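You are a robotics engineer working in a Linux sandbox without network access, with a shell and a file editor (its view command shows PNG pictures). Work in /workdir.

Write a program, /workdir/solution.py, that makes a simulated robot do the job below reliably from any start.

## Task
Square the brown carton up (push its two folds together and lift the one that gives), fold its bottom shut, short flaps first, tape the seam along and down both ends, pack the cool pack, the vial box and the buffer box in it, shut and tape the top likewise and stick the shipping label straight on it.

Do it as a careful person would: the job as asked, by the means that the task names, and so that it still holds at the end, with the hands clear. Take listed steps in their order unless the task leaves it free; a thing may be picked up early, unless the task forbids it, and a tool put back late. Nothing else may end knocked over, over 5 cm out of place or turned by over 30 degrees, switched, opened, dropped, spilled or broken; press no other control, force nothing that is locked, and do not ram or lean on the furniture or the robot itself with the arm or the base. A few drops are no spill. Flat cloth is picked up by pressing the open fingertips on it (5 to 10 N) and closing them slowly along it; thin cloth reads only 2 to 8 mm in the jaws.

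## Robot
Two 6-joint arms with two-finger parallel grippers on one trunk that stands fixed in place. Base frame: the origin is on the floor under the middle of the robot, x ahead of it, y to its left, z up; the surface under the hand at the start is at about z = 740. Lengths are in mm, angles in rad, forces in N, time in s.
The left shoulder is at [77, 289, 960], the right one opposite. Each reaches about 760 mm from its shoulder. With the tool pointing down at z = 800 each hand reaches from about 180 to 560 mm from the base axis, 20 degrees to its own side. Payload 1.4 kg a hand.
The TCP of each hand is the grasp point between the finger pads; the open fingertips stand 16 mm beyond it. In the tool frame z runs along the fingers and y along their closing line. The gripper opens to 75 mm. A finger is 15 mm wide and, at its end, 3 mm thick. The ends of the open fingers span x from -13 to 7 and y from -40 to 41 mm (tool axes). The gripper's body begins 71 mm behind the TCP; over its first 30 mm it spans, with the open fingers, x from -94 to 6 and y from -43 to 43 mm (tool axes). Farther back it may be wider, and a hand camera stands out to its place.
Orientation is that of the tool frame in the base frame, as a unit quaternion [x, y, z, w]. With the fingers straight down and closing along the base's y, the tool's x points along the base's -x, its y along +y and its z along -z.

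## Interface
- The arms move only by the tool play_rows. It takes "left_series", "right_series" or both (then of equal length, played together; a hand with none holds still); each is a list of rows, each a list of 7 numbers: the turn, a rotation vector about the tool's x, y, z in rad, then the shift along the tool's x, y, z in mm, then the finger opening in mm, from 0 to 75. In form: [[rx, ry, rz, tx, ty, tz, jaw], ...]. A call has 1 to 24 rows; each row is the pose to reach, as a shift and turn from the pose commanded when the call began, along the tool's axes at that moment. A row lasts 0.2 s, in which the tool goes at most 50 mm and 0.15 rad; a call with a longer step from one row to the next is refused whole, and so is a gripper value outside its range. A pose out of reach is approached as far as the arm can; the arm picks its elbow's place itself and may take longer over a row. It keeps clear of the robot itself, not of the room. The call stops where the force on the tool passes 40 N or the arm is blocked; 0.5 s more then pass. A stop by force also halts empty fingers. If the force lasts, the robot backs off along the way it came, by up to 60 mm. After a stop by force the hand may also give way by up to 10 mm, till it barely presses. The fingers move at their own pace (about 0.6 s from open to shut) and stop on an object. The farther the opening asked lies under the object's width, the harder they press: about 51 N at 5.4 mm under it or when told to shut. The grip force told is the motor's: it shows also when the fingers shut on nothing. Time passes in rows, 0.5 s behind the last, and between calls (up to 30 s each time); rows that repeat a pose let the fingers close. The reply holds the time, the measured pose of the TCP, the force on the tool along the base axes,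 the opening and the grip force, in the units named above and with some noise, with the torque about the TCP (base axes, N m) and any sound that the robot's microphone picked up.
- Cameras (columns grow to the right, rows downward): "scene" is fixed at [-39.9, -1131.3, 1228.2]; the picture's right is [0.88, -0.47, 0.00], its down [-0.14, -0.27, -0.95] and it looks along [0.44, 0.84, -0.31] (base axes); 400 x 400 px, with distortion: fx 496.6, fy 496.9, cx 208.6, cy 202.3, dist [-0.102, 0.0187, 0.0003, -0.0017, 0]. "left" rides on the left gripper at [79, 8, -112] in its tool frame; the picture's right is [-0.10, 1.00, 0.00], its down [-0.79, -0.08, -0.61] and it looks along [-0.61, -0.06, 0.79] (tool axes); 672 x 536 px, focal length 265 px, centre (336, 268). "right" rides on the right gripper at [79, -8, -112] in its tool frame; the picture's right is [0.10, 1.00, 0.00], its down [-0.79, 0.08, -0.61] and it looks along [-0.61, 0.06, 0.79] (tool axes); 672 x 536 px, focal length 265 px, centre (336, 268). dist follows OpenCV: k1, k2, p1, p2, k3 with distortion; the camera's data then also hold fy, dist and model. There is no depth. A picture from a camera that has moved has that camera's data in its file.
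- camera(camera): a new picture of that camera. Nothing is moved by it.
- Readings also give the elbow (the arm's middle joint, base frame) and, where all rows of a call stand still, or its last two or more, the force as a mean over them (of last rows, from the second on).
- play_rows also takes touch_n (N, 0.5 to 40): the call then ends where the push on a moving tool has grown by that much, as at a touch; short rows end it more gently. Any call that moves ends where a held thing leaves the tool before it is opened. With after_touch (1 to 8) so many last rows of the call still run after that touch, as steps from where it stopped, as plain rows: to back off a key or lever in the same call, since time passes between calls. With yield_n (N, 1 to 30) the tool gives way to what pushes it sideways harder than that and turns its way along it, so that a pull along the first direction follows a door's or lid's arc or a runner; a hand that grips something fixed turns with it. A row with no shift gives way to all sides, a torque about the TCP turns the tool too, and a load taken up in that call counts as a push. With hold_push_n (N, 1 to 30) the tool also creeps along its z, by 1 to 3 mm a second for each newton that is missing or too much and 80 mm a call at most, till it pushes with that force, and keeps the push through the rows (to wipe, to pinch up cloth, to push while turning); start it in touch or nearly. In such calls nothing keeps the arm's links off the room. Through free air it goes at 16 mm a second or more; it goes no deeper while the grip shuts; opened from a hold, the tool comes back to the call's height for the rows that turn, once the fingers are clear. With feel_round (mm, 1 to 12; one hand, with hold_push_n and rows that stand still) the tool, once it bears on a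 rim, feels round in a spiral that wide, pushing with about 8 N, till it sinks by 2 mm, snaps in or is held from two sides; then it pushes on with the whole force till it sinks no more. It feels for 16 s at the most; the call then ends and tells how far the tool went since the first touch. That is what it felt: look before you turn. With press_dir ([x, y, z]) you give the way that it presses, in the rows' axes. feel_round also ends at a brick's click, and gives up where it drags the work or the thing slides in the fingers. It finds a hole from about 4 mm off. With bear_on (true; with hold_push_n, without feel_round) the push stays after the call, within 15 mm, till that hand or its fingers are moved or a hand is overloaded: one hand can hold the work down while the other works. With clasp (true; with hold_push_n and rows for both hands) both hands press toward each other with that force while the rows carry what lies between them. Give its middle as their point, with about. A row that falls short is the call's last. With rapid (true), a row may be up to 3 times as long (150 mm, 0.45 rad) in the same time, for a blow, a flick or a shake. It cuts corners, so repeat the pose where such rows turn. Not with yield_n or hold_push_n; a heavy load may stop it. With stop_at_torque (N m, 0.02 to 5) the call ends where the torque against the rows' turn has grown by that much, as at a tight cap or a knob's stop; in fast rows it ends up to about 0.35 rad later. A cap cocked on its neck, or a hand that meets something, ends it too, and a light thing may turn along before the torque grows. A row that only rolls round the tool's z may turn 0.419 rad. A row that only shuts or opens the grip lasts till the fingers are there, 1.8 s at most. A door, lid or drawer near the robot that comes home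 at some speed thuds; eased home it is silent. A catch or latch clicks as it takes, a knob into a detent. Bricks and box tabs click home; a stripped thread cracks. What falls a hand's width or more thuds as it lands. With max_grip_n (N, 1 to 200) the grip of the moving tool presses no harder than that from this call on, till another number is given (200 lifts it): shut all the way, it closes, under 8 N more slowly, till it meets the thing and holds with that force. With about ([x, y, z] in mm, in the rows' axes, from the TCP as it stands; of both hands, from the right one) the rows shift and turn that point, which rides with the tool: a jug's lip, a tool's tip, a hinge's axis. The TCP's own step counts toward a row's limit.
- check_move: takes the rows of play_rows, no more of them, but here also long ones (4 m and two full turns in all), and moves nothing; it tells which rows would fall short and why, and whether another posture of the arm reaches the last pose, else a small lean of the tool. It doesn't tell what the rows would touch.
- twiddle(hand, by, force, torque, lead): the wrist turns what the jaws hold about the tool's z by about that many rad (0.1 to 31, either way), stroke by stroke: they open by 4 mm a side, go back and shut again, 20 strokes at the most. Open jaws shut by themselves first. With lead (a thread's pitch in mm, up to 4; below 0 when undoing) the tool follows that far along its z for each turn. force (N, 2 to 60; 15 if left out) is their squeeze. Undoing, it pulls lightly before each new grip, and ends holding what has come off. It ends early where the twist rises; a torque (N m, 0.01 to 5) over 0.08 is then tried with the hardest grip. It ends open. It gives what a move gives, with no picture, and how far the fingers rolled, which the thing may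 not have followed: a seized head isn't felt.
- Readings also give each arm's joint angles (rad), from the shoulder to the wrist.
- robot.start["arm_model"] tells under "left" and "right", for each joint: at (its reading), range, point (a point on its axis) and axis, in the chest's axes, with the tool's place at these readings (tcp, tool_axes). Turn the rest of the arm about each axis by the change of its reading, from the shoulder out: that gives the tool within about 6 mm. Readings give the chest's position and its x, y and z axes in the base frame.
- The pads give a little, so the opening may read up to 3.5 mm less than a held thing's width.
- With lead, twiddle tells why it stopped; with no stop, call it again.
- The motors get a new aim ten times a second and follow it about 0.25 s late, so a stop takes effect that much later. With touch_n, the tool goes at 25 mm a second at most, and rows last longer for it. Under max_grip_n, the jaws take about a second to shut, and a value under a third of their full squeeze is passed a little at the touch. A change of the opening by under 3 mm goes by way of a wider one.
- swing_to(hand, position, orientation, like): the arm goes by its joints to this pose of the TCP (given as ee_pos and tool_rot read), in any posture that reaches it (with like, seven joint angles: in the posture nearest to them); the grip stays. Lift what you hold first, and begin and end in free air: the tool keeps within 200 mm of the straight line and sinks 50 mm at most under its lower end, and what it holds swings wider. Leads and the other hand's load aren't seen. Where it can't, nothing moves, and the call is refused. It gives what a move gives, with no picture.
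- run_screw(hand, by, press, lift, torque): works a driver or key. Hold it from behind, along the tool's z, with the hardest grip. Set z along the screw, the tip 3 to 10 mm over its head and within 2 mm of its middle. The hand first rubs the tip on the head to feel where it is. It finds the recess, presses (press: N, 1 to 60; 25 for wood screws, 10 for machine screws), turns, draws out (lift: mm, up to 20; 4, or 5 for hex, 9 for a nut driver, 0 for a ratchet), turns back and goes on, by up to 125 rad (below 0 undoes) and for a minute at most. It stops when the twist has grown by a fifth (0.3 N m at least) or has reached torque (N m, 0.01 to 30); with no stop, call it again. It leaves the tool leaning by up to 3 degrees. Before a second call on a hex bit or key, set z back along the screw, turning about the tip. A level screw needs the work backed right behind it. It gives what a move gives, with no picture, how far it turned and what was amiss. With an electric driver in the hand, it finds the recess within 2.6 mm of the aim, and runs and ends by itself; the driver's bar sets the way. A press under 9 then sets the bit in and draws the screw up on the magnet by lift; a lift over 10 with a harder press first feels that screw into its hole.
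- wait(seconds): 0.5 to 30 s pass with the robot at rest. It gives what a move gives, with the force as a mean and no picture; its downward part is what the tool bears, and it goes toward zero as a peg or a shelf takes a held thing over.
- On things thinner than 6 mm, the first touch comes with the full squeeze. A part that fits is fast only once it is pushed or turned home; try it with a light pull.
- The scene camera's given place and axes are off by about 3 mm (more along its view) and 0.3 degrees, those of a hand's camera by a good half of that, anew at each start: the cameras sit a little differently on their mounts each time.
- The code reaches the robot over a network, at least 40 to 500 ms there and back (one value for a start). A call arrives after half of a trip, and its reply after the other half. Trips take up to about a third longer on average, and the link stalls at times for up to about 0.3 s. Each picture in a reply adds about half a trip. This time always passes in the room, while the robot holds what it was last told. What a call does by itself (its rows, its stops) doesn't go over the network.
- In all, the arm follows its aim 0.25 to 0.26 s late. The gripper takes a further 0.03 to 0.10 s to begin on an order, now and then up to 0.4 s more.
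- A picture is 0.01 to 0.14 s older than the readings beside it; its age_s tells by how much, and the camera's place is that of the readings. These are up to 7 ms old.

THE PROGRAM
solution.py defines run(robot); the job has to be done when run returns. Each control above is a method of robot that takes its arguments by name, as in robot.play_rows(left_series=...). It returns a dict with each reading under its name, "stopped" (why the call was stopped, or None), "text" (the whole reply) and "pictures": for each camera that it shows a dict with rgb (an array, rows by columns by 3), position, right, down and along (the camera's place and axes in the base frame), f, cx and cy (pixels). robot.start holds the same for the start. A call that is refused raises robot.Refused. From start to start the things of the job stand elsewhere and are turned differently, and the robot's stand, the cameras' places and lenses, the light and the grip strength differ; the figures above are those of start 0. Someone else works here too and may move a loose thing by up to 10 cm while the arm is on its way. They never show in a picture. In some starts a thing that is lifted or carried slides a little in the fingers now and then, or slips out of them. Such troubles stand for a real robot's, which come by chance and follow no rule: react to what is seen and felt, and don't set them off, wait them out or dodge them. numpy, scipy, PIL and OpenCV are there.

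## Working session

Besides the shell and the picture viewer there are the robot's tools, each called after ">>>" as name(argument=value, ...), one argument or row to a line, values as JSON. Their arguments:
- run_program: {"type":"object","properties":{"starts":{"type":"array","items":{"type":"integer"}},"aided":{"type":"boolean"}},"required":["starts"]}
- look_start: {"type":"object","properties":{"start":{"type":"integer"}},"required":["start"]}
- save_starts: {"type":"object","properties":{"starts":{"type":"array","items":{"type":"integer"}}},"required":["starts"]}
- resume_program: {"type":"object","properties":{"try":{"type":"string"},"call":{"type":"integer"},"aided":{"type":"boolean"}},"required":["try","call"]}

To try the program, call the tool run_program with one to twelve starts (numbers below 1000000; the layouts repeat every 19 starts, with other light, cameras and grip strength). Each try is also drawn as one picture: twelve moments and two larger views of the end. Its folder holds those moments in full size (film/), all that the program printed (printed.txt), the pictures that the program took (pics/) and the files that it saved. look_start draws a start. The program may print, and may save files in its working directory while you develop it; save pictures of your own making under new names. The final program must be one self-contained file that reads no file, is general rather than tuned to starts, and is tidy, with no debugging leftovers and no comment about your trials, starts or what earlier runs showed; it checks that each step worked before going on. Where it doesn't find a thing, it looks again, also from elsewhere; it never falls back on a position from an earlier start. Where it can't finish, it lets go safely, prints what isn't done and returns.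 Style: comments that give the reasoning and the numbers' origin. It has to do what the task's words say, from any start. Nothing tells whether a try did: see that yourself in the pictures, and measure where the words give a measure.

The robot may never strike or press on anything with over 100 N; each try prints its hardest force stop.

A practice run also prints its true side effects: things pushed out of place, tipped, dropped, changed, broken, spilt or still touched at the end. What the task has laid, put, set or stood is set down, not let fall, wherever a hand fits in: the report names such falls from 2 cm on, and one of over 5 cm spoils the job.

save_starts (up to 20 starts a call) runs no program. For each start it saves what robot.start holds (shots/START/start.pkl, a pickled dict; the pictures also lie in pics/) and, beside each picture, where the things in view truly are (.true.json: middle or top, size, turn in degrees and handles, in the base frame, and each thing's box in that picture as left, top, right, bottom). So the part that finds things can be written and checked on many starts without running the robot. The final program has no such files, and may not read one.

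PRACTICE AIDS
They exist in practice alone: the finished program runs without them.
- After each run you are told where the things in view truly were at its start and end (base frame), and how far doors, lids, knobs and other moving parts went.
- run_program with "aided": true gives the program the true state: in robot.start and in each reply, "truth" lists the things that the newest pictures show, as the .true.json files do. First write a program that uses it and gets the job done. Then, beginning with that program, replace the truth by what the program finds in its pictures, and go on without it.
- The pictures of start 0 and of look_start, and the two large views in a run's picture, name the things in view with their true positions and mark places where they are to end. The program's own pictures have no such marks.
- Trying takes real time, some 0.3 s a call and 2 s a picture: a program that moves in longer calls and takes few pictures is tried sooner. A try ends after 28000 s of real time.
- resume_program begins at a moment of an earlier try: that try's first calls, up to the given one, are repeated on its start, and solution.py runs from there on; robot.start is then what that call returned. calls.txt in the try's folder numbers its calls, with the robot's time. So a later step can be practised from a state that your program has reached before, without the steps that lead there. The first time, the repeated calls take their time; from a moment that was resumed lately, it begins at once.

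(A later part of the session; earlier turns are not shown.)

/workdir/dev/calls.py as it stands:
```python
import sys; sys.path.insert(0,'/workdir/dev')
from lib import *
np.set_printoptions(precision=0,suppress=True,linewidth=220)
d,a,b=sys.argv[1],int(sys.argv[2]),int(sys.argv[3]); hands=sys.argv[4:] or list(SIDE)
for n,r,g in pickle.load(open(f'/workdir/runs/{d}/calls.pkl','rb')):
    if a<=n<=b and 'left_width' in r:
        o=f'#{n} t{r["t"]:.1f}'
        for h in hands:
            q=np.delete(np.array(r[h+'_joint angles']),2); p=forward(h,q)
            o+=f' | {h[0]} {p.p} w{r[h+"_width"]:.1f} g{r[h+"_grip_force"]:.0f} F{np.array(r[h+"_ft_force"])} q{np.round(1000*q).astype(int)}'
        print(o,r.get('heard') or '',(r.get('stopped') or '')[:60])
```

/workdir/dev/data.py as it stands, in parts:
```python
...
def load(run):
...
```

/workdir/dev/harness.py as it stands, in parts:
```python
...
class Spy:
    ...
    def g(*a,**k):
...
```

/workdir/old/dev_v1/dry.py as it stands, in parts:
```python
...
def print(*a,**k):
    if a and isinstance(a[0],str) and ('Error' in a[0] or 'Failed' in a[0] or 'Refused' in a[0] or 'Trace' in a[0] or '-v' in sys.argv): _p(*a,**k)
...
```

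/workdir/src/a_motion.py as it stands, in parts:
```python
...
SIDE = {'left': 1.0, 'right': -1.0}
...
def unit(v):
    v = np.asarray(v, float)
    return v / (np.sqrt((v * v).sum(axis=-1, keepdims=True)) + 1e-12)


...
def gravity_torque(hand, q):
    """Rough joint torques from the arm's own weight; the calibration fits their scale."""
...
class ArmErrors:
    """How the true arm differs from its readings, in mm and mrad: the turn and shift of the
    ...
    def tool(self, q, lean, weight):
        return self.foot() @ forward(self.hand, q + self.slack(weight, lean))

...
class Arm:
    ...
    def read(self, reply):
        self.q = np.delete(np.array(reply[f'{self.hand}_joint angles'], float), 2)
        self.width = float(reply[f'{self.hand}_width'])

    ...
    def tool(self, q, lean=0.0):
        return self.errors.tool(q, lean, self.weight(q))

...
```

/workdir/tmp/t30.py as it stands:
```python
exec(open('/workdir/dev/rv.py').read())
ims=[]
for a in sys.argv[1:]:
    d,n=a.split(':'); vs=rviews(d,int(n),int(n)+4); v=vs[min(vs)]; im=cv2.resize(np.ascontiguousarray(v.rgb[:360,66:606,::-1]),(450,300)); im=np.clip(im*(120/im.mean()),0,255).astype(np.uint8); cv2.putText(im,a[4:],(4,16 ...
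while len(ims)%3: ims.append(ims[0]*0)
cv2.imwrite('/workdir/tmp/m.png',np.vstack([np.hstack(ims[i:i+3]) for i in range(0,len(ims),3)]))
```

```bash
cd /workdir; cat > tmp/t34.py <<'EOF'
exec(open('/workdir/dev/rv.py').read())
S=pickle.load(open(f'/workdir/runs/{sys.argv[1]}/views.pkl','rb'))
for s in S:
    if int(sys.argv[2])<=s['n']<=int(sys.argv[3]): print(s['n'],s['hand'],{k[13:]:t['centre'] for k,t in s['truth'].items() if 'wall' in k})
EOF
python3 tmp/t34.py 083_start70 395 430; ls runs/083_start70/film; python3 tmp/t30.py 083_start70:400 083_start70:401 083_start70:412 083_start70:413; grep -n "CLASP_SHIFT" -B3 -A2 src/i_carton.py | head -20; for s in 62 64 74; do n=$(grep -A3 "STEP turn_over" runs/083_start$s/log.txt | grep "> clasp" | head -1 | sed 's/#\([0-9]*\).*/\1/'); echo $s $n; python3 dev/calls.py 083_start$s $((n+6)) $((n+13)) | cut -c1-200; done
```

```text
396 left {'back wall': [307.0, -5.0, 866.0], 'left wall': [391.0, -112.0, 866.0], 'right wall': [376.0, 111.0, 866.0]}
397 right {'back wall': [307.0, -5.0, 866.0], 'left wall': [391.0, -112.0, 866.0], 'right wall': [376.0, 111.0, 866.0]}
400 left {'back wall': [307.0, -5.0, 866.0], 'left wall': [391.0, -112.0, 866.0], 'right wall': [376.0, 111.0, 866.0]}
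401 right {'back wall': [307.0, -5.0, 866.0], 'left wall': [391.0, -112.0, 866.0], 'right wall': [376.0, 111.0, 866.0]}
412 left {'back wall': [279.0, -6.0, 897.0], 'left wall': [294.0, -118.0, 821.0], 'right wall': [299.0, 106.0, 823.0]}
413 right {'back wall': [279.0, -6.0, 897.0], 'left wall': [294.0, -118.0, 821.0], 'right wall': [299.0, 106.0, 823.0]}
415 left {'back wall': [279.0, -6.0, 897.0], 'left wall': [293.0, -118.0, 821.0], 'right wall': [299.0, 106.0, 823.0]}
416 right {'back wall': [279.0, -6.0, 897.0], 'left wall': [293.0, -118.0, 821.0], 'right wall': [299.0, 106.0, 823.0]}
419 left {'back wall': [279.0, -5.0, 897.0], 'left wall': [293.0, -118.0, 821.0]}
422 left {'back wall': [279.0, -5.0, 897.0], 'left wall': [293.0, -118.0, 821.0]}
423 right {'back wall': [279.0, -5.0, 897.0], 'left wall': [293.0, -118.0, 821.0]}
426 left {'back wall': [279.0, -5.0, 897.0], 'left wall': [293.0, -118.0, 821.0], 'right wall': [299.0, 106.0, 823.0]}
429 left {'back wall': [279.0, -5.0, 897.0], 'left wall': [293.0, -118.0, 821.0], 'right wall': [299.0, 106.0, 823.0]}
00_0s.png
01_36s.png
02_89s.png
03_150s.png
04_213s.png
05_345s.png
06_500s.png
07_769s.png
08_901s.png
09_1058s.png
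10_1313s.png
11_1469s.png
149-
150-NEXT_STANCE = {'lying': 'stilts', 'stilts': 'lying shut', 'lying shut': 'upright'}
151-# Where the end walls are clasped, from their middles, so that the hands' roots stay off the table.
152:CLASP_SHIFT = {'lying': vec(0, 0, 22), 'stilts': vec(-20, 0, 0), 'lying shut': vec(-18, 0, 22)}
153-
154-
--
159-    between = box.frame.toward(goal.frame, share)
160-    height = (box.middle.p[2] - TABLE) * np.cos(angle) + (goal.middle.p[2] - TABLE) * np.sin(angle) + lift
161-    wrist = ry(angle + rad(swing)) @ (0, arm.side * np.cos(rad(32)), np.sin(rad(32)))
162:    place = ry(angle) @ CLASP_SHIFT[box.stance] + (0, arm.side * (LONG + BOARD + gap), height)
163-    return pointing(between, place, axes(-wrist, -arm.side * Y), vec(-9, 0, 16))
164-
62 376
#382 t858.5 | l [337. 132. 883.] w75.0 g0 F[-3.  1.  3.] q[   37   408  2838 -1134   668  1669] | r [ 360. -134.  873.] w75.0 g0 F[ 2. -0. -4.] q[  -7  553 2621 -986  466 1525]  
#383 t859.9 | l [335. 132. 884.] w75.0 g0 F[ 3.  1. -6.] q[   38   384  2848 -1115   670  1660] | r [ 360. -134.  873.] w75.0 g0 F[ 1. -1. -4.] q[  -7  553 2621 -986  466 1525]  
#384 t861.4 | l [337. 132. 883.] w75.0 g0 F[-1.  1.  0.] q[   38   393  2841 -1117   675  1658] | r [ 360. -134.  873.] w75.0 g0 F[ 2. -0. -3.] q[  -7  553 2621 -986  466 1525]  
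#385 t863.8 | l [341. 125. 884.] w75.2 g0 F[-2. 16.  3.] q[   73   414  2838 -1180   716  1703] | r [ 364. -129.  873.] w74.9 g0 F[  1. -14.   2.] q[   14   562  2637 -1066   515  1574]  
#386 t869.7 | l [394. 134. 864.] w74.7 g0 F[-5.  9.  2.] q[  14  850 1651 1250  614 1562] | r [ 407. -119.  868.] w75.1 g0 F[ -8. -10.   1.] q[  51  815 1669 1127  572 1672]  
#387 t873.2 | l [394. 152. 846.] w74.7 g0 F[-3. -2.  1.] q[ -38  934 1616 1293  628 1478] | r [ 415. -133.  860.] w74.5 g0 F[2. 0. 0.] q[   2  892 1628 1175  525 1588]  
#388 t875.1 | l [395. 176. 904.] w74.7 g0 F[ 5.  1. -1.] q[-108  635 1792 1124  632 1374] | r [ 412. -156.  916.] w74.5 g0 F[ 4. -0. -2.] q[ -59  621 1789 1014  543 1454]  
#389 t879.5 | l [339. 168. 950.] w74.7 g0 F[5. 2. 2.] q[ 110  265 1778 1096  878 -180] | r [ 344. -144.  952.] w74.5 g0 F[ 1. -1. -4.] q[ 152  305 1752 1061  812  -94]  
64 575
#581 t1105.8 | l [334. 129. 880.] w74.8 g0 F[0. 2. 2.] q[   44   440  2841 -1175   654  1677] | r [ 340. -139.  884.] w74.7 g0 F[-0. -1.  4.] q[ -28  442 2690 -895  449 1445]  
#582 t1107.1 | l [336. 130. 883.] w74.8 g0 F[-1. -1. -4.] q[   40   433  2838 -1178   654  1676] | r [ 343. -139.  886.] w74.7 g0 F[-0.  2. -3.] q[ -26  428 2679 -864  454 1433]  
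#583 t1108.2 | l [338. 130. 883.] w74.8 g0 F[-1. -1. -4.] q[   40   433  2829 -1169   653  1672] | r [ 343. -139.  886.] w74.7 g0 F[-0.  1. -4.] q[ -26  428 2679 -864  454 1433]  
#584 t1110.4 | l [343. 123. 885.] w75.0 g0 F[-3. 14.  3.] q[   75   449  2829 -1234   703  1714] | r [ 348. -133.  888.] w74.8 g0 F[ -2. -11.   2.] q[   2  435 2697 -977  503 1494]  
#585 t1116.0 | l [399. 133. 866.] w74.8 g0 F[-7.  8.  0.] q[  14  850 1644 1237  599 1578] | r [ 401. -122.  874.] w74.9 g0 F[-7. -8.  1.] q[  38  794 1712 1114  543 1609]  
#586 t1118.9 | l [402. 150. 849.] w74.8 g0 F[-2. -1.  1.] q[ -37  935 1607 1278  590 1499] | r [ 403. -138.  859.] w74.7 g0 F[-6.  2.  2.] q[ -10  871 1684 1154  531 1532]  
#587 t1120.5 | l [404. 174. 907.] w74.8 g0 F[ 5.  2. -1.] q[-106  639 1785 1093  599 1396] | r [ 403. -160.  918.] w74.7 g0 F[ 4. -2. -2.] q[ -73  604 1813 1040  550 1393]  
#588 t1124.7 | l [340. 164. 951.] w74.8 g0 F[ 5.  1. -0.] q[ 110  274 1775 1091  852 -166] | r [ 341. -147.  953.] w74.7 g0 F[ 0. -1. -2.] q[ 150  264 1791 1035  815 -145]  
74 866
#872 t1715.6 | l [341. 128. 874.] w74.5 g0 F[-2.  1.  4.] q[   51   454  2808 -1136   675  1642] | r [ 350. -131.  878.] w75.0 g0 F[ 1. -2. -0.] q[   7  489 2676 -976  503 1520]  
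#873 t1716.8 | l [344. 129. 877.] w74.5 g0 F[ 0.  1. -4.] q[   49   447  2808 -1150   677  1646] | r [ 351. -131.  876.] w75.0 g0 F[ 1. -0. -3.] q[   9  483 2679 -967  525 1506]  
#874 t1718.0 | l [343. 129. 878.] w74.5 g0 F[ 1.  1. -1.] q[   51   438  2815 -1147   684  1648] | r [ 353. -133.  878.] w75.0 g0 F[-1.  1. -3.] q[   5  473 2677 -962  524 1511]  
#875 t1720.2 | l [345. 121. 878.] w74.2 g0 F[-0. 14.  2.] q[   84   464  2815 -1211   716  1691] | r [ 358. -127.  881.] w74.6 g0 F[ -0. -14.   4.] q[   31   483  2691 -1061   571  1566]  
#876 t1725.8 | l [391. 129. 859.] w74.6 g0 F[-7.  8. -0.] q[  35  862 1637 1246  639 1555] | r [ 404. -118.  872.] w75.0 g0 F[ -1. -10.   0.] q[  54  801 1676 1129  574 1644]  
#877 t1728.8 | l [392. 144. 844.] w74.6 g0 F[-6. -2.  1.] q[ -12  929 1621 1267  630 1501] | r [ 404. -133.  853.] w75.0 g0 F[-5.  1.  2.] q[  10  885 1651 1164  569 1567]  
#878 t1730.4 | l [397. 167. 903.] w74.6 g0 F[ 5. -0. -1.] q[ -80  637 1782 1105  639 1393] | r [ 403. -155.  911.] w75.0 g0 F[ 6. -2. -2.] q[ -52  609 1806 1019  588 1436]  
#879 t1734.6 | l [339. 165. 949.] w74.6 g0 F[ 4.  1. -0.] q[ 127  272 1766 1100  895 -171] | r [ 340. -146.  950.] w75.0 g0 F[ 0. -0. -4.] q[ 168  281 1766 1058  857 -117]  
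```

View /workdir/tmp/m.png

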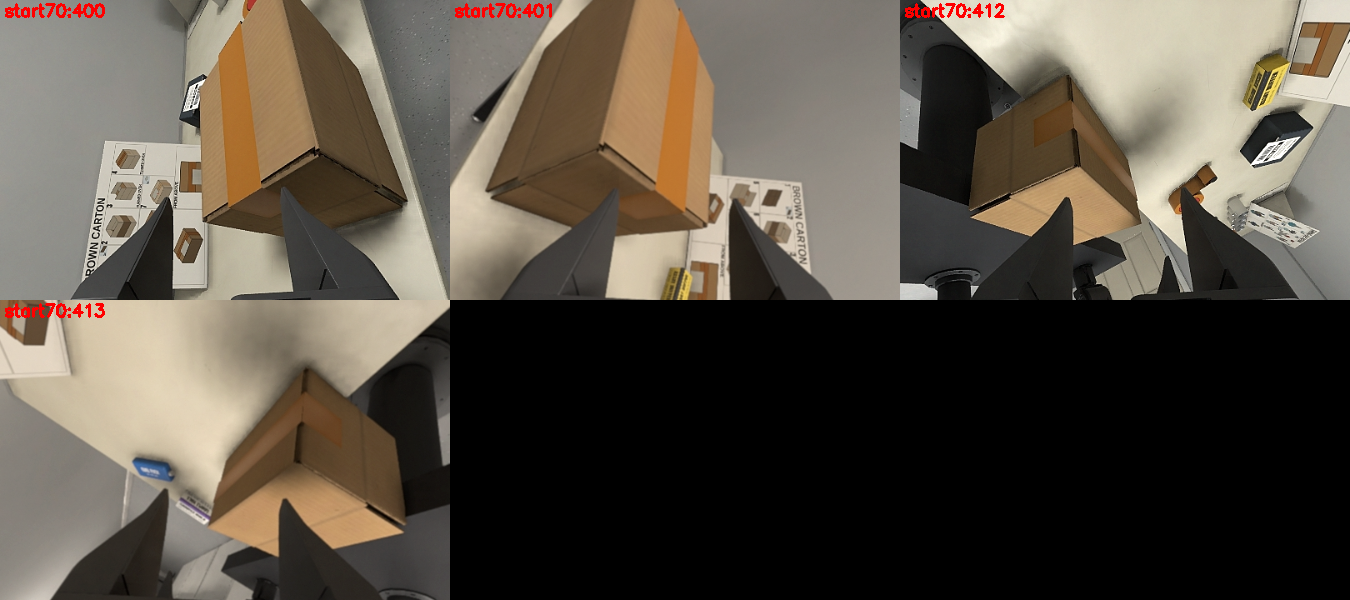

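```bash
cd /workdir; cat > tmp/t35.py <<'EOF'
import glob,re,numpy as np
n=0
for f in sorted(glob.glob('/workdir/runs/0[78]*/log.txt')):
    L=open(f).read().split('\n'); n+=1; last=''; out=[]
    for l in L:
        m=re.match(r'#(\d+) t(\d+)\s+> (\w+)',l)
        if m and m[3] in('clasp','steer','tape_half','fold_short_flaps','fold_long_flaps','lay_in','raise_walls','pick','put','drag','let_go','stick','peel','smooth','haul'): last=m[3]
        m=re.match(r'#(\d+) t(\d+)\s+= measure \(from \d+\) ([a-z ]+) \[\s*([-\d.]+)\s+([-\d.]+)\s*\]',l)
        if m and np.hypot(float(m[4])-385,float(m[5])-5)>50 and last not in('let_go',) and m[3]!='lying': out.append(f'#{m[1]} t{m[2]} {m[3]} ({m[4]},{m[5]}) after {last}'); last='let_go'
        m=re.match(r'#(\d+) t(\d+)\s+MOVED (\w+)',l)
        if m: out.append(f'#{m[1]} t{m[2]} MOVED {m[3]} in {last}')
    if out: print(f.split('/')[3],'INJ' if 'INJECT' in ''.join(L) else '', '; '.join(out[:4]))
print(n)
EOF
python3 tmp/t35.py; grep -n "search\|MOVED\|FAILED" runs/083_start70/log.txt | head -14 | cut -c1-170
```

```text
075_start12  #328 t703 stilts (415.1,144.4) after put; #456 t994 stilts (395.1,148.5) after put; #834 t1873 upright (367.1,155.) after put
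075_start16  #631 t1306 upright (370.2,153.4) after put
075_start3  #549 t1084 stilts (375.6,173.1) after put; #590 t1172 stilts (380.7,156.9) after put; #840 t1676 upright (339.8,28.7) after fold_long_flaps; #881 t1763 upright (347.8,164.4) after put
075_start7  #338 t723 stilts (381.5,152.4) after put
075_start9  #1090 t2192 lying shut (301.1,6.4) after clasp; #1384 t2826 upright (353.,152.4) after put; #1525 t3143 upright (352.4,155.4) after put
076_start18  #77 t152 MOVED buffer in pick
076_start4  #495 t935 MOVED vial in pick
076_start5  #110 t211 MOVED vial in pick; #478 t930 MOVED buffer in haul; #484 t946 MOVED buffer in haul; #490 t962 MOVED buffer in haul
078_start11  #77 t164 MOVED buffer in pick
078_start14  #73 t162 MOVED cool in pick; #441 t912 upright (347.6,39.8) after clasp; #475 t977 upright (347.8,39.9) after lay_in; #506 t1042 upright (347.9,39.7) after lay_in
078_start5  #461 t930 MOVED buffer in haul
078_start7  #473 t985 stilts (444.5,9.8) after clasp
079_start25  #560 t1038 MOVED buffer in pick
079_start36  #452 t859 MOVED vial in haul
082_start44 INJ #492 t922 MOVED tape in pick; #505 t939 MOVED tape in pick; #518 t957 MOVED tape in pick; #531 t974 MOVED tape in pick
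082_start53 INJ #587 t1304 MOVED vial in pick
70
20:#100 t182  FAILED the move was stopped: injected play:434 < play:643 < travel:661 < put:1678 < station_gun:2763 < make_room:2803 < square_up:2847
79:#284 t523  FAILED the move was stopped: injected play:434 < move:438 < tape_half:2187 < seal:2270 < seal_bottom:2884
83:#289 t534    > search  tape gun [ 420.5 -307.7  740. ] 
84:#293 t543    = search [ 422.2 -520.4] 75.0° s0.91 | err [-1.8 -0.4] 1.0°
85:#293 t543    > search  tape gun [ 422.2 -520.4  739.8] 
86:#297 t549    = search [ 422.8 -519.4] 75.0° s0.96 | err [-1.2  0.6] 1.0°
125:#446 t838  FAILED the carton does not stand as it should search_box:1603 < measure:1617 < measure_taped:2221 < tip_till:2874 < turn_over:2889
127:#491 t958  FAILED the carton does not stand as it should search_box:1603 < measure:1617 < measure_taped:2221 < turn_over:2888
129:#536 t1074  FAILED the carton does not stand as it should search_box:1603 < measure:1617 < measure_taped:2221 < turn_over:2888
131:#576 t1181  FAILED the carton does not stand as it should search_box:1603 < measure:1617 < measure_taped:2221 < turn_over:2888
133:#593 t1224  FAILED the carton does not stand as it should search_box:1603 < measure:1617 < measure_taped:2221 < turn_over:2888
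135:#633 t1333  FAILED the carton does not stand as it should search_box:1603 < measure:1617 < measure_taped:2221 < turn_over:2888
137:#650 t1376  FAILED the carton does not stand as it should search_box:1603 < measure:1617 < measure_taped:2221 < turn_over:2888
139:#667 t1421  FAILED the carton does not stand as it should search_box:1603 < measure:1617 < measure_taped:2221 < turn_over:2888
```

```bash
cd /workdir; grep -n "STEP turn_over" -A14 runs/075_start9/log.txt | cut -c1-200; python3 tmp/t34.py 075_start9 1040 1095 | cut -c1-200; grep -n "STEP turn_over" -A16 runs/078_start7/log.txt | cut -c1-200;  grep -n "STEP turn_over" -A10 runs/078_start14/log.txt | cut -c1-200
```

```text
254:#1068 t2147  STEP turn_over
255-#1071 t2150  = measure (from 1068) stilts [366.6   2.6] 4.8° s0.90 sk -2.8 fl [79. 79. 90. 88.] | err [-1.4 -1.9  0.4] 0.2° walls 87.4 b 89,89,89,90 t 0,0,0,0
256-#1071 t2150  > clasp 
257-#1075 t2160    confirm carton s0.90 [2.1 0.1] -0.1° s0.94 [ 1.8 -1.7] -0.1° s0.91 [2.3 2.2] -0.1° ||  err [-1.4 -1.9  0.4] 0.2°
258-#1090 t2192  = measure (from 1083) lying shut [301.1   6.4] 1.2° s0.92 sk 2.4 fl [ -1.  -4. -10.  -1.] | err [-0.4 -1.6 -0.8] -0.1° walls 87.4 b 89,89,89,89 t 0,0,1,0
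259-#1090 t2192  > clasp 
260-#1094 t2206    confirm carton s0.93 [ 0.7 -0.6] 0.0° s0.93 [ 1.1 -1.7] 0.1° s0.89 [0.3 1.3] 0.1° ||  err [-0.4 -1.6 -0.8] -0.1
261-#1106 t2232  = measure (from 1102) lying shut [385.2   8.3] 0.1° s0.96 sk 2.5 fl [ 1.  1. -6. -2.] | err [-0.3 -1.7 -0.7] -0.1° walls 87.4 b 89,89,89,89 t 1,1,1,0
262-#1106 t2232  > clasp 
263-#1110 t2243    confirm carton s0.90 [-0.3 -1.7] 0.1° s0.95 [-0.3 -2. ] 0.0° s0.87 [-1.4 -2.1] 0.1° ||  err [-0.3 -1.7 -0.7] -0.1
264-#1125 t2276  = measure (from 1118) upright [359.3  19.6] -1.1° s0.90 sk 2.7 fl [ 2. -2.  1. -1.] | err [ 0.3 -1.4 -1.1] -0.1° walls 87.4 b 89,89,89,89 t 1,1,1,0
265-#1125 t2276  STEP pack_items
266-#1128 t2282  = measure (from 1125) upright [358.2  19.7] -1.2° s0.86 sk 1.9 fl [ 1. -1.  1. -2.] | err [-0.8 -1.3 -1.3] -0.2° walls 87.4 b 89,89,89,89 t 1,1,1,0
267-#1129 t2287  > pick  cool pack left [ 0.  0. 27.]@0 75.0 25
268-#1131 t2290    = refind cool pack (from 1131) [440.5 336.4] 112.5° s0.95 | err [ 0.5 -0.6] 0.5°
1046 right {'left wall': [377.0, -107.0, 866.0], 'right wall': [358.0, 116.0, 866.0], 'back wall': [291.0, 1.0, 866.0]}
1067 left {'left wall': [377.0, -107.0, 866.0], 'right wall': [359.0, 116.0, 866.0], 'back wall': [291.0, 1.0, 866.0]}
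1068 right {'left wall': [377.0, -107.0, 866.0], 'right wall': [359.0, 116.0, 866.0], 'back wall': [291.0, 1.0, 866.0]}
1070 left {'left wall': [377.0, -107.0, 866.0], 'right wall': [359.0, 116.0, 866.0], 'back wall': [291.0, 1.0, 866.0]}
1071 right {'left wall': [377.0, -107.0, 866.0], 'right wall': [359.0, 116.0, 866.0], 'back wall': [291.0, 1.0, 866.0]}
1074 left {'left wall': [377.0, -107.0, 866.0], 'right wall': [359.0, 116.0, 866.0], 'back wall': [291.0, 1.0, 866.0]}
1075 right {'left wall': [377.0, -107.0, 866.0], 'right wall': [359.0, 116.0, 866.0], 'back wall': [291.0, 1.0, 866.0]}
1086 left {'left wall': [304.0, -104.0, 819.0], 'right wall': [299.0, 120.0, 819.0], 'back wall': [301.0, 11.0, 895.0]}
1087 right {'left wall': [304.0, -104.0, 819.0], 'right wall': [299.0, 120.0, 819.0], 'back wall': [301.0, 11.0, 895.0]}
1089 left {'left wall': [304.0, -104.0, 819.0], 'right wall': [299.0, 120.0, 819.0], 'back wall': [301.0, 11.0, 895.0]}
1090 right {'left wall': [304.0, -104.0, 819.0], 'right wall': [299.0, 120.0, 819.0], 'back wall': [301.0, 11.0, 895.0]}
1093 left {'left wall': [304.0, -104.0, 819.0], 'right wall': [299.0, 120.0, 819.0], 'back wall': [301.0, 11.0, 895.0]}
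1094 right {'left wall': [304.0, -104.0, 819.0], 'right wall': [299.0, 120.0, 819.0], 'back wall': [301.0, 11.0, 895.0]}
125:#445 t920  STEP turn_over
126-#448 t922  = measure (from 445) stilts [382.4   2. ] 4.6° s0.89 sk -1.9 fl [90. 90. 90. 90.] | err [-2.6  1.5  0.3] -0.0° walls 87.9 b 90,90,90,90 t 0,0,0,0
127-#448 t922  > clasp 
128-#452 t934    confirm carton s0.90 [1.7 0. ] s0.89 [1.7 0. ] ||  err [-2.6  1.5  0.3] -0.0
129-#473 t985  = measure (from 460) stilts [444.5   9.8] -0.0° s0.78 sk 2.1 fl [98. 97. 94. 96.] | err [-0.   1.3 74.6] -0.3° walls 87.9 b 90,90,90,90 t 0,0,0,-1
130-#473 t985  > clasp 
131-#476 t992    confirm carton s0.74 [-0.8 -0.6] s0.74 [-0.8 -0.7] ||  err [-0.   1.3 74.6] -0.3
132-#490 t1024  = measure (from 483) lying shut [394.4  10.6] -1.0° s0.79 sk -2.4 fl [-4. -3.  9.  2.] | err [71.4  0.1 -0.1] -0.5° walls 87.9 b 89,89,90,90 t 0,1,0,0
133-#490 t1024  > clasp 
134-#493 t1031    confirm carton s0.80 [-0.9  0.6] s0.78 [-0.9  0.7] ||  err [71.4  0.1 -0.1] -0.5
135-#508 t1066  = measure (from 501) upright [371.2  21.2] 1.2° s0.85 sk -2.3 fl [-1. -0. -1.  2.] | err [ -0.3   2.2 -74.7] -0.1° walls 87.9 b 89,89,90,90 t 1,1,0,0
136-#508 t1066  STEP pack_items
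137-#514 t1077  = measure (from 508) upright [371.8  21.3] 1.2° s0.77 sk -2.1 fl [-1. -2. -2.  2.] | err [  0.3   2.3 -75.3] -0.1° walls 87.9 b 89,89,90,90 t 1,1,0,0
138-#514 t1077  > haul   cool pack
139-#516 t1083    confirm cool pack s0.56 [-0.1 -2.8] s0.56 [-0.  -2.8] ||  err [7.  2.5] 0.2°
140-#526 t1100    = refind cool pack (from 526) [545.3 404.9] 156.4° s0.61 | err [5.3 0.9] -0.6°
141-#526 t1100  = haul True
114:#407 t833  STEP turn_over
115-#410 t835  = measure (from 407) stilts [362.8  21.2] 4.2° s0.92 sk -1.9 fl [90. 90. 90. 89.] | err [0.3 1.7 0.4] -0.2° walls 88.1 b 90,90,90,90 t 0,0,0,0
116-#410 t835  > clasp 
117-#414 t847    confirm carton s0.95 [1.4 0.8] s0.95 [1.5 0.8] ||  err [0.3 1.7 0.4] -0.2° w
118-#425 t873  = measure (from 421) lying shut [372.9  26.4] 0.6° s0.96 sk 1.8 fl [-1. -1.  0. -2.] | err [ 0.9  1.4 -0.8] -0.4° walls 88.1 b 90,90,90,90 t 0,0,0,-1
119-#425 t873  > clasp 
120-#429 t884    confirm carton s0.92 [ 0.5 -0.4] s0.92 [ 0.5 -0.4] ||  err [ 0.9  1.4 -0.8] -0.4
121-#441 t912  = measure (from 437) upright [347.6  39.8] -0.6° s0.95 sk 1.7 fl [ 1.  2.  1. -2.] | err [ 0.1  2.3 -0.1] -0.4° walls 88.1 b 89,89,90,90 t 1,0,0,-1
122-#441 t912  STEP pack_items
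123-#444 t915  = measure (from 441) upright [347.8  39.8] -0.5° s0.95 sk 2.0 fl [ 1.  2.  1. -2.] | err [ 0.3  2.3 -0.4] -0.3° walls 88.1 b 89,89,90,90 t 1,0,0,-1
124-#445 t921  > pick  cool pack left [ 0.  0. 27.]@0 75.0 25
```

```bash
cd /workdir; sed -n 95,484p src/a_motion.py
```

```text
    def gap(self, other):
        return np.linalg.norm(self.p - other.p), np.linalg.norm(rotvec(other.R @ self.R.T))

    @property
    def yaw(self):
        return np.arctan2(self.R[1, 0], self.R[0, 0])


def axes(z, x):
    """Tool axes with the fingers along z and the camera's side as near to x as can be."""
    z = unit(z)
    y = unit(cross(z, x))
    return np.column_stack([cross(y, z), y, z])


DOWN = axes(-Z, -X)
TIP = vec(-3, 0, 16)    # the middle of the fingers' ends in the tool frame


def pointing(frame, place, turn, point=TIP):
    """The tool pose with the axes `turn` that has its `point` at a place; both are given in a frame."""
    return frame @ Pose(np.asarray(place, float) - turn @ point, turn)


def leaning(left=0.0, back=0.0):
    """Fingers down and the camera toward the robot, with the wrist leaned by so many degrees."""
    return ry(-rad(back)) @ rx(-rad(left)) @ DOWN


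def outward(side, lean):
    """Fingers down and the camera to one side, with the wrist leaned that way."""
    return rx(-side * rad(lean)) @ axes(-Z, side * Y)

# ---------------------------------------------------------------- kinematics
# Link lengths and joint ranges are those of robot.start["arm_model"] with all joints turned
# back to zero. Its third joint is fixed and left out here.

Q_LOW = vec(-2.583, -1.535, 0.035, -1.535, 0.035, -2.059)
Q_HIGH = vec(3.019, 2.059, 3.054, 1.535, 3.106, 2.059)
WRIST_TO_TCP = vec(44, 0, 166.3)


def arm_base(hand):
    return vec(60, 300 * SIDE[hand], 960)


def chain(hand, q):
    """Shoulder, elbow, wrist pitch joint and wrist centre, and the pose of the TCP."""
    s = SIDE[hand]
    R = rz(-s * q[0])
    points = [arm_base(hand) + 20 * R[:, 0]]
    for angle, link in zip(q[1:4], ((0, 0, 264), (-60, 0, 245), (0, 0, 74))):
        R = R @ ry(angle)
        points.append(points[-1] + R @ link)
    R = R @ rx(-s * q[4]) @ ry(q[5]) @ rx(s * np.pi / 2)
    return points, Pose(points[-1] + R @ WRIST_TO_TCP, R)


def forward(hand, q):
    return chain(hand, q)[1]


def inverse(hand, pose):
    """Joint angles in the elbow-up posture, or None where the pose is too far away."""
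    s = SIDE[hand]
    w = pose.p - pose.R @ WRIST_TO_TCP - arm_base(hand)
    yaw = np.arctan2(w[1], w[0])
    M = rz(-yaw) @ pose.R @ rx(-s * np.pi / 2)
    pitch = np.arctan2(-s * M[0, 1], -s * M[2, 1])
    x, z = np.hypot(w[0], w[1]) - 20 - 74 * np.sin(pitch), w[2] - 74 * np.cos(pitch)
    upper, fore = 264.0, np.hypot(60, 245)
    c = (x * x + z * z - upper ** 2 - fore ** 2) / (2 * upper * fore)
    if abs(c) > 1:
        return None
    bend = np.arccos(c)
    shoulder = np.arctan2(x, z) - np.arctan2(fore * np.sin(bend), upper + fore * c)
    elbow = bend + np.arctan2(60, 245)
    return vec(-s * yaw, shoulder, elbow, wrap(pitch - shoulder - elbow),
               np.arccos(np.clip(M[1, 1], -1, 1)), np.arctan2(-s * M[1, 0], s * M[1, 2]))


def joint_room(q):
    """How far (rad) the posture is from a joint's limit or from the stretched elbow. That is straight
    at 0.24 rad, and within 0.25 rad of it the joints' friction reads as enough force to stop the arm."""
    if q is None:
        return -1.0
    return min((q - Q_LOW).min(), (Q_HIGH - q).min(), (q[2] - 0.52) / 1.2)


def joint_lines(hand, q):
    """The joints' axes, a point on each, and the pose of the TCP."""
    s = SIDE[hand]
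    points, tcp = chain(hand, q)
    plane = rz(-s * q[0])
    return (np.array([-s * Z] + [plane[:, 1]] * 3 + [-s * (plane @ ry(q[1:4].sum()))[:, 0], -s * tcp.R[:, 2]]),
            np.array([arm_base(hand)] + points + [points[3]]), tcp)


def load_torque(hand, q, point, force):
    """Joint torques (N m) that a force (N) at a point of the tool frame makes."""
    directions, origins, tcp = joint_lines(hand, q)
    return cross(directions, tcp @ point - origins) @ force / 1000


def gravity_torque(hand, q):
    """Rough joint torques from the arm's own weight; the calibration fits their scale."""
    directions, origins, tcp = joint_lines(hand, q)
    kilograms = vec(0, 1.2, 1.0, 0.45, 0.4, 0.7)    # of the link beyond each joint
    centres = np.vstack([origins[0], (origins[1:3] + origins[2:4]) / 2, origins[4], origins[4] + 30 * tcp.R[:, 2], tcp @ (-40, 0, -85)])
    levers = np.triu(np.tile(kilograms, (6, 1)))
    return -9.81 * cross(directions, levers @ centres - levers.sum(axis=1)[:, None] * origins)[:, 2] / 1000


# Where a hand camera sits in its tool frame (the task's figures, to one more digit).
def camera_mount(hand):
    s = SIDE[hand]
    u, _, v = np.linalg.svd([[-0.0975 * s, -0.787, -0.6093], [0.9952, -0.077 * s, -0.0597 * s],
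                             [0, -0.6122, 0.7907]])
    return Pose((79.2, 7.6 * s, -112.5), u @ v)


MOUNT = {hand: camera_mount(hand) for hand in SIDE}


class ArmErrors:
    """How the true arm differs from its readings, in mm and mrad: the turn and shift of the
    camera on its mount and of the arm's foot, and for each joint an offset, a sag for each
    N m of weight, and a play toward the last motion and toward the weight."""

    def __init__(self, hand):
        self.hand, self.x = hand, np.zeros(36)

    def foot(self):
        return (Pose() + self.x[9:12]).turned(self.x[6:9] / 1000, arm_base(self.hand) + self.x[9:12])

    def slack(self, weight, lean):
        offset, sag, play, droop = self.x[12:].reshape(4, 6)
        return (offset + sag * weight + play * lean + droop * np.tanh(weight / 0.1)) / 1000

    def tool(self, q, lean, weight):
        return self.foot() @ forward(self.hand, q + self.slack(weight, lean))

    def mount(self):
        nominal = MOUNT[self.hand]
        return Pose(nominal.p + self.x[3:6], rot(self.x[:3] / 1000) @ nominal.R)


# -------------------------------------------------------------------- motion

# Each joint comes to rest about this far (rad) short of its aim, from friction.
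FRICTION = vec(4.0, 12.0, 12.0, 8.0, 7.5, 6.5) / 1000
# The joints' stiffness (N m / rad), from the force readings against the lag behind the aim.
# The force readings themselves are too rough, so forces are made by aiming beyond the contact.
STIFFNESS = vec(80, 75, 80, 17, 13, 12)
OPEN = 75.0


class Arm:
    def __init__(self, hand, reply):
        self.hand, self.side, self.errors = hand, SIDE[hand], ArmErrors(hand)
        self.read(reply)
        self.aim = self.q.copy()        # joints of the commanded pose
        self.goal = self.q.copy()       # joints that the arm is meant to have
        self.lean = np.zeros(6)         # -1..1: the side on which each joint's friction is taken up
        self.friction = FRICTION.copy()
        self.adrift = True              # whether the commanded pose is unknown
        self.trim = np.zeros(6)         # extra aim that took up the last of the way to this place
        self.push = np.zeros(6)         # extra aim with which the tool presses
        self.jaw = float(np.clip(self.width, 0, OPEN))
        self.white = np.ones(3)         # the bare table's colour in this hand's camera
        self.pinching = False           # whether the label hangs from the fingers
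        self.hold()

    def hold(self, thing=None, frame=None):
        """Notes what the hand holds, with its frame in the tool frame; or that it is empty."""
        self.thing, self.grasp = thing, frame
        self.held = placed(frame, thing.balls()) if thing else np.zeros((0, 4))

    def read(self, reply):
        self.q = np.delete(np.array(reply[f'{self.hand}_joint angles'], float), 2)
        self.width = float(reply[f'{self.hand}_width'])

    def burden(self, q):
        """The joint torques from what the hand holds."""
        if not self.thing:
            return np.zeros(6)
        return load_torque(self.hand, q, self.grasp @ self.thing.balance, -self.thing.weight * Z)

    def weight(self, q):
        return gravity_torque(self.hand, q) + self.burden(q)

    def tool(self, q, lean=0.0):
        return self.errors.tool(q, lean, self.weight(q))

    def joints(self, pose):
        """The readings at which the tool truly has this pose."""
        q = inverse(self.hand, self.errors.foot().inv() @ pose)
        return None if q is None else q - self.errors.slack(self.weight(q), 0.0)

    def reach(self, pose):
        q = self.joints(pose)
        if q is None or (q < Q_LOW).any() or (q > Q_HIGH).any():
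            raise Failed(f'the {self.hand} arm does not reach {np.round(pose.p)}')
        return q

    @property
    def pose(self):
        return self.tool(self.q, self.lean)

    @property
    def meant(self):
        return self.tool(self.goal)

    @property
    def busy(self):
        return bool(self.thing) or self.pinching or self.push.any()

    def room(self, pose):
        """How far (rad) a pose is within reach; 150 mm to the robot's body count as 1 rad."""
        q = self.joints(pose)
        return -1.0 if q is None else min(joint_room(q), trunk_gap(self.hand, q) / 150)

    def eased(self, pose, room=0.08):
        """The pose, with the wrist leaned toward the shoulder, or away from it, as far as reaching it needs."""
        axis = unit(cross(pose.p - arm_base(self.hand), Z))
        for lean in rad(sorted(range(-40, 61, 4), key=lambda lean: abs(lean - 1))):
            leaned = pose.turned(axis * lean, pose.p)
            if self.room(leaned) > room:
                return leaned
        return pose

    def carrying(self, frame):
        """The tool pose that puts the held thing at this frame."""
        return frame @ self.grasp.inv()

    def effort(self, q, force, at):
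        """The extra aim with which the tool's point `at` exerts a force (N) without giving way."""
        return load_torque(self.hand, q, at, np.asarray(force, float)) / STIFFNESS

    def line(self, poses, step=30.0, turn=0.11):
        """Joint rows that take the tool straight from pose to pose."""
        rows, last = [], self.meant
        for pose in poses:
            far, angle = last.gap(pose)
            n = max(1, int(np.ceil(max(far / step, angle / turn) - 1e-6)))
            rows += [self.reach(last.toward(pose, t)) for t in np.arange(1, n + 1) / n]
            last = pose
        return rows


class Body:
    """Both arms, moved in true coordinates."""

    def __init__(self, robot):
        self.robot = robot
        self.arms = {hand: Arm(hand, robot.start) for hand in SIDE}
        self.both = self.left, self.right = tuple(self.arms.values())
        self.things = {}                # what stands on the table, by name
        self.heard = []                 # the sounds since the list was last cleared

    def take(self, reply):
        for arm in self.both:
            arm.read(reply)
        if reply.get('heard'):
            self.heard.append(str(reply['heard']))
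        return reply

    def anchor(self, *arms):
        """The commanded poses are not among the readings, so command the present ones anew."""
        for arm in arms:
            pose, arm.adrift = forward(arm.hand, arm.q), False
            try:
                self.take(self.robot.swing_to(
                    hand=arm.hand, position=pose.p.tolist(), like=np.insert(arm.q, 2, 0).tolist(),
                    orientation=Rotation.from_matrix(pose.R).as_quat().tolist()))
            except self.robot.Refused:
                arm.adrift = True       # too near the robot's own parts: try again before the next move
            arm.aim = inverse(arm.hand, pose)
            arm.goal, arm.lean, arm.trim, arm.push = arm.aim.copy(), np.zeros(6), np.zeros(6), np.zeros(6)

    def play(self, paths, jaws=None, pushes=None, **options):
        """Plays joint rows ({arm: rows}) together. jaws gives an arm's opening and pushes its
        effort, as one value or one for each row. Raises Failed if the robot stops."""
        self.anchor(*[arm for arm in paths if arm.adrift])
        count = max(len(rows) for rows in paths.values())

        def per_row(values, dims):
            values = np.array(values, float)
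            values = values[None] if values.ndim < dims else values
            at = np.linspace(0, len(values) - 1, count) if len(values) > 1 else np.zeros(count)
            low = np.floor(at).astype(int)
            part = (at - low).reshape((-1,) + (1,) * (dims - 1))
            return values[low] * (1 - part) + values[np.minimum(low + 1, len(values) - 1)] * part

        plans = {}
        for arm, rows in paths.items():
            lean, last, plan = arm.lean, arm.goal, [np.r_[arm.aim, arm.goal, arm.lean, arm.push, arm.jaw]]
            for goal, push, jaw in zip(per_row(rows, 2), per_row((pushes or {}).get(arm, arm.push), 2),
                                       per_row((jaws or {}).get(arm, arm.jaw), 1)):
                lean = np.clip(lean + (goal - last) / 0.002, -1, 1)
                aim = goal + arm.friction * lean + arm.trim + push - arm.burden(goal) / STIFFNESS
                plan.append(np.r_[np.clip(aim, Q_LOW + 0.002, Q_HIGH - 0.002), goal, lean, push, jaw])
                last = goal
            plans[arm] = np.array(plan)

        # Split any row that would pass the limits of 50 mm and 0.15 rad.
        steps = {arm: [] for arm in plans}
        for i in range(count):
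            gaps = [forward(arm.hand, plan[i, :6]).gap(forward(arm.hand, plan[i + 1, :6]))
                    for arm, plan in plans.items()]
            n = int(np.max(np.array(gaps) / (46, 0.138))) + 1
            for arm, plan in plans.items():
                part = np.linspace(plan[i], plan[i + 1], n + 1)[1:]
                part[:, 24] = plan[i + 1, 24]
                steps[arm] += list(part)

        # Near the stretched elbow the hand takes half a second longer to come to rest.
        if any(row[2] < 0.8 for rows in steps.values() for row in rows[-4:]):
            steps = {arm: rows + rows[-1:] * 3 for arm, rows in steps.items()}

        total = len(next(iter(steps.values())))
        for part in np.array_split(np.arange(total), -(-total // 24)):
            series = {}
            for arm in plans:
                start = forward(arm.hand, arm.aim).inv()
                rows = [(start @ forward(arm.hand, steps[arm][i][:6]), steps[arm][i][24]) for i in part]
                series[arm.hand + '_series'] = [[*map(float, rotvec(pose.R)), *map(float, pose.p), float(jaw)]
                                                for pose, jaw in rows]
            reply = self.take(self.robot.play_rows(**series, **options))
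            for arm in plans:
                last = steps[arm][part[-1]]
                arm.aim, arm.goal, arm.lean, arm.push = last[:24].reshape(4, 6).copy()
                arm.jaw = last[24]
            # A row that falls short by a hair or by a slight turn alone does no harm.
            why = reply['stopped'] or any(float(mm) > 2 or float(turn) > 0.1 for mm, turn in re.findall(
                r'short by ([\d.]+) mm and ([\d.]+) rad', reply['text'])) and 'out of reach'
            if why:
                self.anchor(*self.both)
                raise Failed(f'the move was stopped: {why}')

    def move(self, ways, step=30.0, jaws=None):
        """Takes hands straight through poses ({arm: poses}), pressing on nothing."""
        self.play({arm: arm.line(poses, step) for arm, poses in ways.items()}, jaws, {arm: np.zeros(6) for arm in ways})

    def fingers(self, arm, jaw, rows=3, **options):
        self.play({arm: [arm.goal] * rows}, {arm: jaw}, **options)

    def wait(self, seconds):
        self.take(self.robot.wait(seconds=seconds))

    def settle(self, *arms, within=1.2, tries=3):
        """In free air: take up what friction and load have left of the way to the goal."""
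        for _ in range(tries):
            off = [arm for arm in arms if max(arm.pose.gap(arm.meant) / vec(within, within / 120)) > 1]
            if not off:
                return
            turned = {}
            for arm in off:
                miss = (arm.goal - arm.q) * (np.abs(arm.goal - arm.q) > 0.0015)
                turned[arm] = miss * arm.lean < -0.001
                arm.lean = np.where(miss, np.sign(miss), arm.lean)
                # No more than friction and weight can explain, in case the hand is not free after all.
                arm.trim = np.clip(arm.trim + miss, -0.04, 0.04)
            self.play({arm: [arm.goal] * 2 for arm in off})
            for arm in off:     # a joint that has turned back is now off by twice the error in its friction
                friction = np.clip(arm.friction + 0.4 * turned[arm] * (arm.goal - arm.q) * arm.lean, FRICTION / 4, 2 * FRICTION)
                arm.trim, arm.friction = arm.trim + (arm.friction - friction) * arm.lean, friction
        if any(arm.pose.gap(arm.meant)[0] > 12 for arm in arms):
            self.anchor(*arms)
            raise Failed('a hand does not get to its place')

    def press(self, plans):
        """Takes hands through poses while they exert forces. plans gives for each arm a point of
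        its tool and a list of (pose, force), one for each row."""
        paths = {arm: [arm.reach(pose) for pose, _ in rows] for arm, (_, rows) in plans.items()}
        self.play(paths, None, {arm: [arm.effort(q, force, point) for q, (_, force) in zip(paths[arm], rows)]
                                for arm, (point, rows) in plans.items()})

    def follow(self, plans, extra):
        """Like press, but every three rows it adds half of the level force that the lag shows
        to be missing, up to 4 N. `extra` keeps that force for each arm."""
        for first in range(0, len(next(iter(plans.values()))[1]), 3):
            self.press({arm: (point, [(pose, force + extra[arm]) for pose, force in rows[first:first + 3]])
                        for arm, (point, rows) in plans.items()})
            for arm, (point, _) in plans.items():
                torques = np.array([load_torque(arm.hand, arm.q, point, way) for way in (X, Y)])
                lag = (arm.meant @ point - arm.pose @ point)[:2]
                force = extra[arm] + 0.5 * np.r_[np.linalg.solve(1000 * (torques / STIFFNESS) @ torques.T, lag), 0]
                extra[arm] = force * min(1, 4 / (np.linalg.norm(force) + 1e-9))
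```

```bash
cd /workdir; cat > tmp/t36.py <<'EOF'
exec(open('/workdir/dev/rv.py').read())
def tips(h,r,x):
    e=ArmErrors(h); e.x=x; q=np.delete(np.array(r[h+'_joint angles']),2); P=e.tool(q,0.0,gravity_torque(h,q)); w=r[h+'_width']/2+1.5
    return np.array([P@(-9,s*w,16) for s in(-1,1)])
for f in sorted(glob.glob('/workdir/runs/0[78]*/log.txt')) if len(sys.argv)<2 else sorted(glob.glob(f'/workdir/runs/{sys.argv[1]}*/log.txt')):
    d=os.path.dirname(f)
    try: C={c[0]:c for c in pickle.load(open(d+'/calls.pkl','rb'))}; V=pickle.load(open(d+'/views.pkl','rb'))
    except Exception: continue
    x={v['hand']:v['x'] for v in V}
    if len(x['left'])!=36: continue
    L=open(f).read().split('\n'); o=[]; st=None
    for i,l in enumerate(L):
        m=re.match(r'#(\d+) t\d+\s+= measure \(from (\d+)\) ([a-z ]+) \[\s*([-\d.]+)',l)
        if m and st and pend:
            ns=[n for n in range(pend,int(m[2])+1) if n in C and C[n][2]['left'][1].any()]; w=[]
            if len(ns)==2:
                T={h:tips(h,C[ns[0]][1],x[h]) for h in SIDE}; order={h:np.argsort(T[h][:,2]) for h in SIDE}
                for n in ns:
                    T={h:tips(h,C[n][1],x[h])[order[h]] for h in SIDE}; g=(T['left']-T['right'])@unit((T['left']-T['right']).mean(axis=0)); w.append(g[1]-g[0])
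                o.append('%s>%s x%.0f w %4.1f %4.1f'%(st[-4:],m[3][-4:],float(m[4]),*w))
        if m: st=m[3]; pend=None
        m=re.match(r'#(\d+) t\d+\s+> clasp',l)
        if m: pend=int(m[1])
    if o: print(d[-11:].rjust(11),' | '.join(o))
EOF
python3 tmp/t36.py | cut -c1-150
```

```text
074_start11 ying>ilts x388 w  0.0  0.3
/074_start6 ying>ilts x386 w -0.2 -0.4
/074_start7 ying>ilts x388 w  0.2 -0.2
075_start10 ying>ilts x387 w  0.2  0.3 | ilts>shut x382 w  0.1 -0.2 | shut>ight x373 w -0.3  0.7
075_start12 ying>ilts x387 w -0.2  0.1 | ilts>shut x398 w  0.2  0.7 | shut>ight x370 w -0.7  0.3
075_start13 ying>ilts x383 w  0.1  0.4
075_start16 ying>ilts x390 w -0.1  0.2 | ilts>shut x398 w  0.2  0.4 | shut>ight x374 w -0.3  0.3
/075_start3 ying>ilts x385 w -0.3 -0.0 | ilts>shut x398 w  0.1  0.1 | shut>ight x369 w -0.6 -0.0
/075_start7 ying>ilts x385 w  0.3  0.3
/075_start9 ying>ilts x373 w -0.5 -0.4 | ilts>shut x301 w -0.0 -0.9 | shut>shut x385 w  1.2 -0.8 | shut>ight x359 w -0.5 -0.3
/076_start0 ying>ilts x388 w  0.0  0.4 | ilts>shut x397 w  0.1  0.8 | shut>ight x373 w  0.0  1.2
/076_start1 ying>ilts x385 w -0.5  0.4
076_start17 ying>ilts x390 w -0.1 -0.2 | ilts>shut x397 w -0.1 -0.5 | shut>ight x374 w -0.1  0.5
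076_start18 ying>ilts x387 w  0.0  0.1 | ilts>shut x397 w -0.4  0.6 | shut>ight x371 w -0.2  0.2
/076_start2 ying>ilts x386 w -0.1  0.0 | ilts>shut x399 w -0.3  0.2 | shut>ight x369 w -0.4  0.2
/076_start4 ying>ilts x386 w  0.6  1.1 | ilts>shut x398 w  0.6  0.7 | shut>ight x368 w  0.3  2.7
/076_start5 ying>ilts x388 w  0.2  0.4 | ilts>shut x398 w  0.3 -0.0 | shut>ight x373 w -0.1  0.9
/076_start8 ying>ilts x386 w -0.3 -0.3 | ilts>shut x397 w -0.6  0.4 | shut>ight x372 w -1.0  0.2
/078_start1 ying>ilts x387 w -0.2 -0.2 | ilts>shut x396 w -0.4 -0.5 | shut>ight x371 w -0.4 -0.3
078_start11 ying>ilts x388 w -0.1 -0.4 | ilts>shut x397 w -0.3 -0.3 | shut>ight x373 w -0.9  1.6
078_start13 ying>ilts x387 w  0.3  0.8
078_start14 ying>ying x362 w  1.3 -1.1 | ying>ilts x361 w  0.3  1.8 | ilts>shut x373 w  0.1  0.2 | shut>ight x348 w -0.8  2.4
078_start15 ying>ilts x388 w -0.1  0.6 | ilts>shut x397 w -0.8 -0.4 | shut>ight x374 w -0.2  1.3
078_start17 ying>ilts x390 w  0.0  0.2 | ilts>shut x399 w  0.1  0.5 | shut>ight x372 w -0.1  0.9
/078_start3 ying>ilts x384 w -0.3  0.1 | ilts>shut x392 w -0.2  0.4 | shut>ight x368 w -0.7  0.4
/078_start5 ying>ilts x388 w -0.2  0.3 | ilts>shut x396 w  0.7  0.6 | shut>ight x372 w  0.0  0.0
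/078_start6 ying>ilts x385 w -0.0 -0.5 | ilts>shut x398 w  0.5  0.5 | shut>ight x372 w -0.3 -0.0
/078_start7 ying>ilts x386 w  0.3  0.3 | ilts>ilts x444 w  0.7  0.4 | ilts>shut x394 w  0.5  0.3 | shut>ight x371 w  0.8  0.7
079_start24 ying>ilts x384 w  0.3 -0.3 | ilts>shut x396 w  0.3  0.2 | shut>ight x372 w -0.3 -0.3
079_start25 ying>ilts x386 w  0.0  0.4 | ilts>shut x395 w -0.0  0.5 | shut>ight x374 w -0.2  0.0
079_start26 ying>ilts x386 w  0.1  0.2 | ilts>shut x386 w -0.3  0.1 | shut>ight x371 w -1.1  0.4
079_start28 ying>ilts x371 w -0.2  0.1
079_start29 ying>ilts x386 w -0.1  0.3 | ilts>shut x399 w  0.0  0.7 | shut>ight x374 w -0.1  0.0
079_start31 ying>ilts x388 w  0.0  0.1
079_start32 ying>ilts x387 w -0.0  0.2 | ilts>shut x397 w -0.1  0.1 | shut>ight x370 w -0.7  0.5
079_start34 ying>ilts x386 w -0.2  0.6 | ilts>shut x398 w -0.0  0.7 | shut>ight x372 w -0.2  0.6
079_start35 ying>ilts x385 w  0.1  0.5 | ilts>shut x398 w  0.2  0.8 | shut>ight x372 w -0.7  0.1
079_start36 ying>ilts x384 w  0.2  0.9 | ilts>shut x400 w -0.1  0.2 | shut>ight x372 w -0.4  0.7Traceback (most recent call last):
  File "/workdir/tmp/t36.py", line 10, in <module>
    if len(x['left'])!=36: continue
           ~^^^^^^^^
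KeyError: 'left'
```

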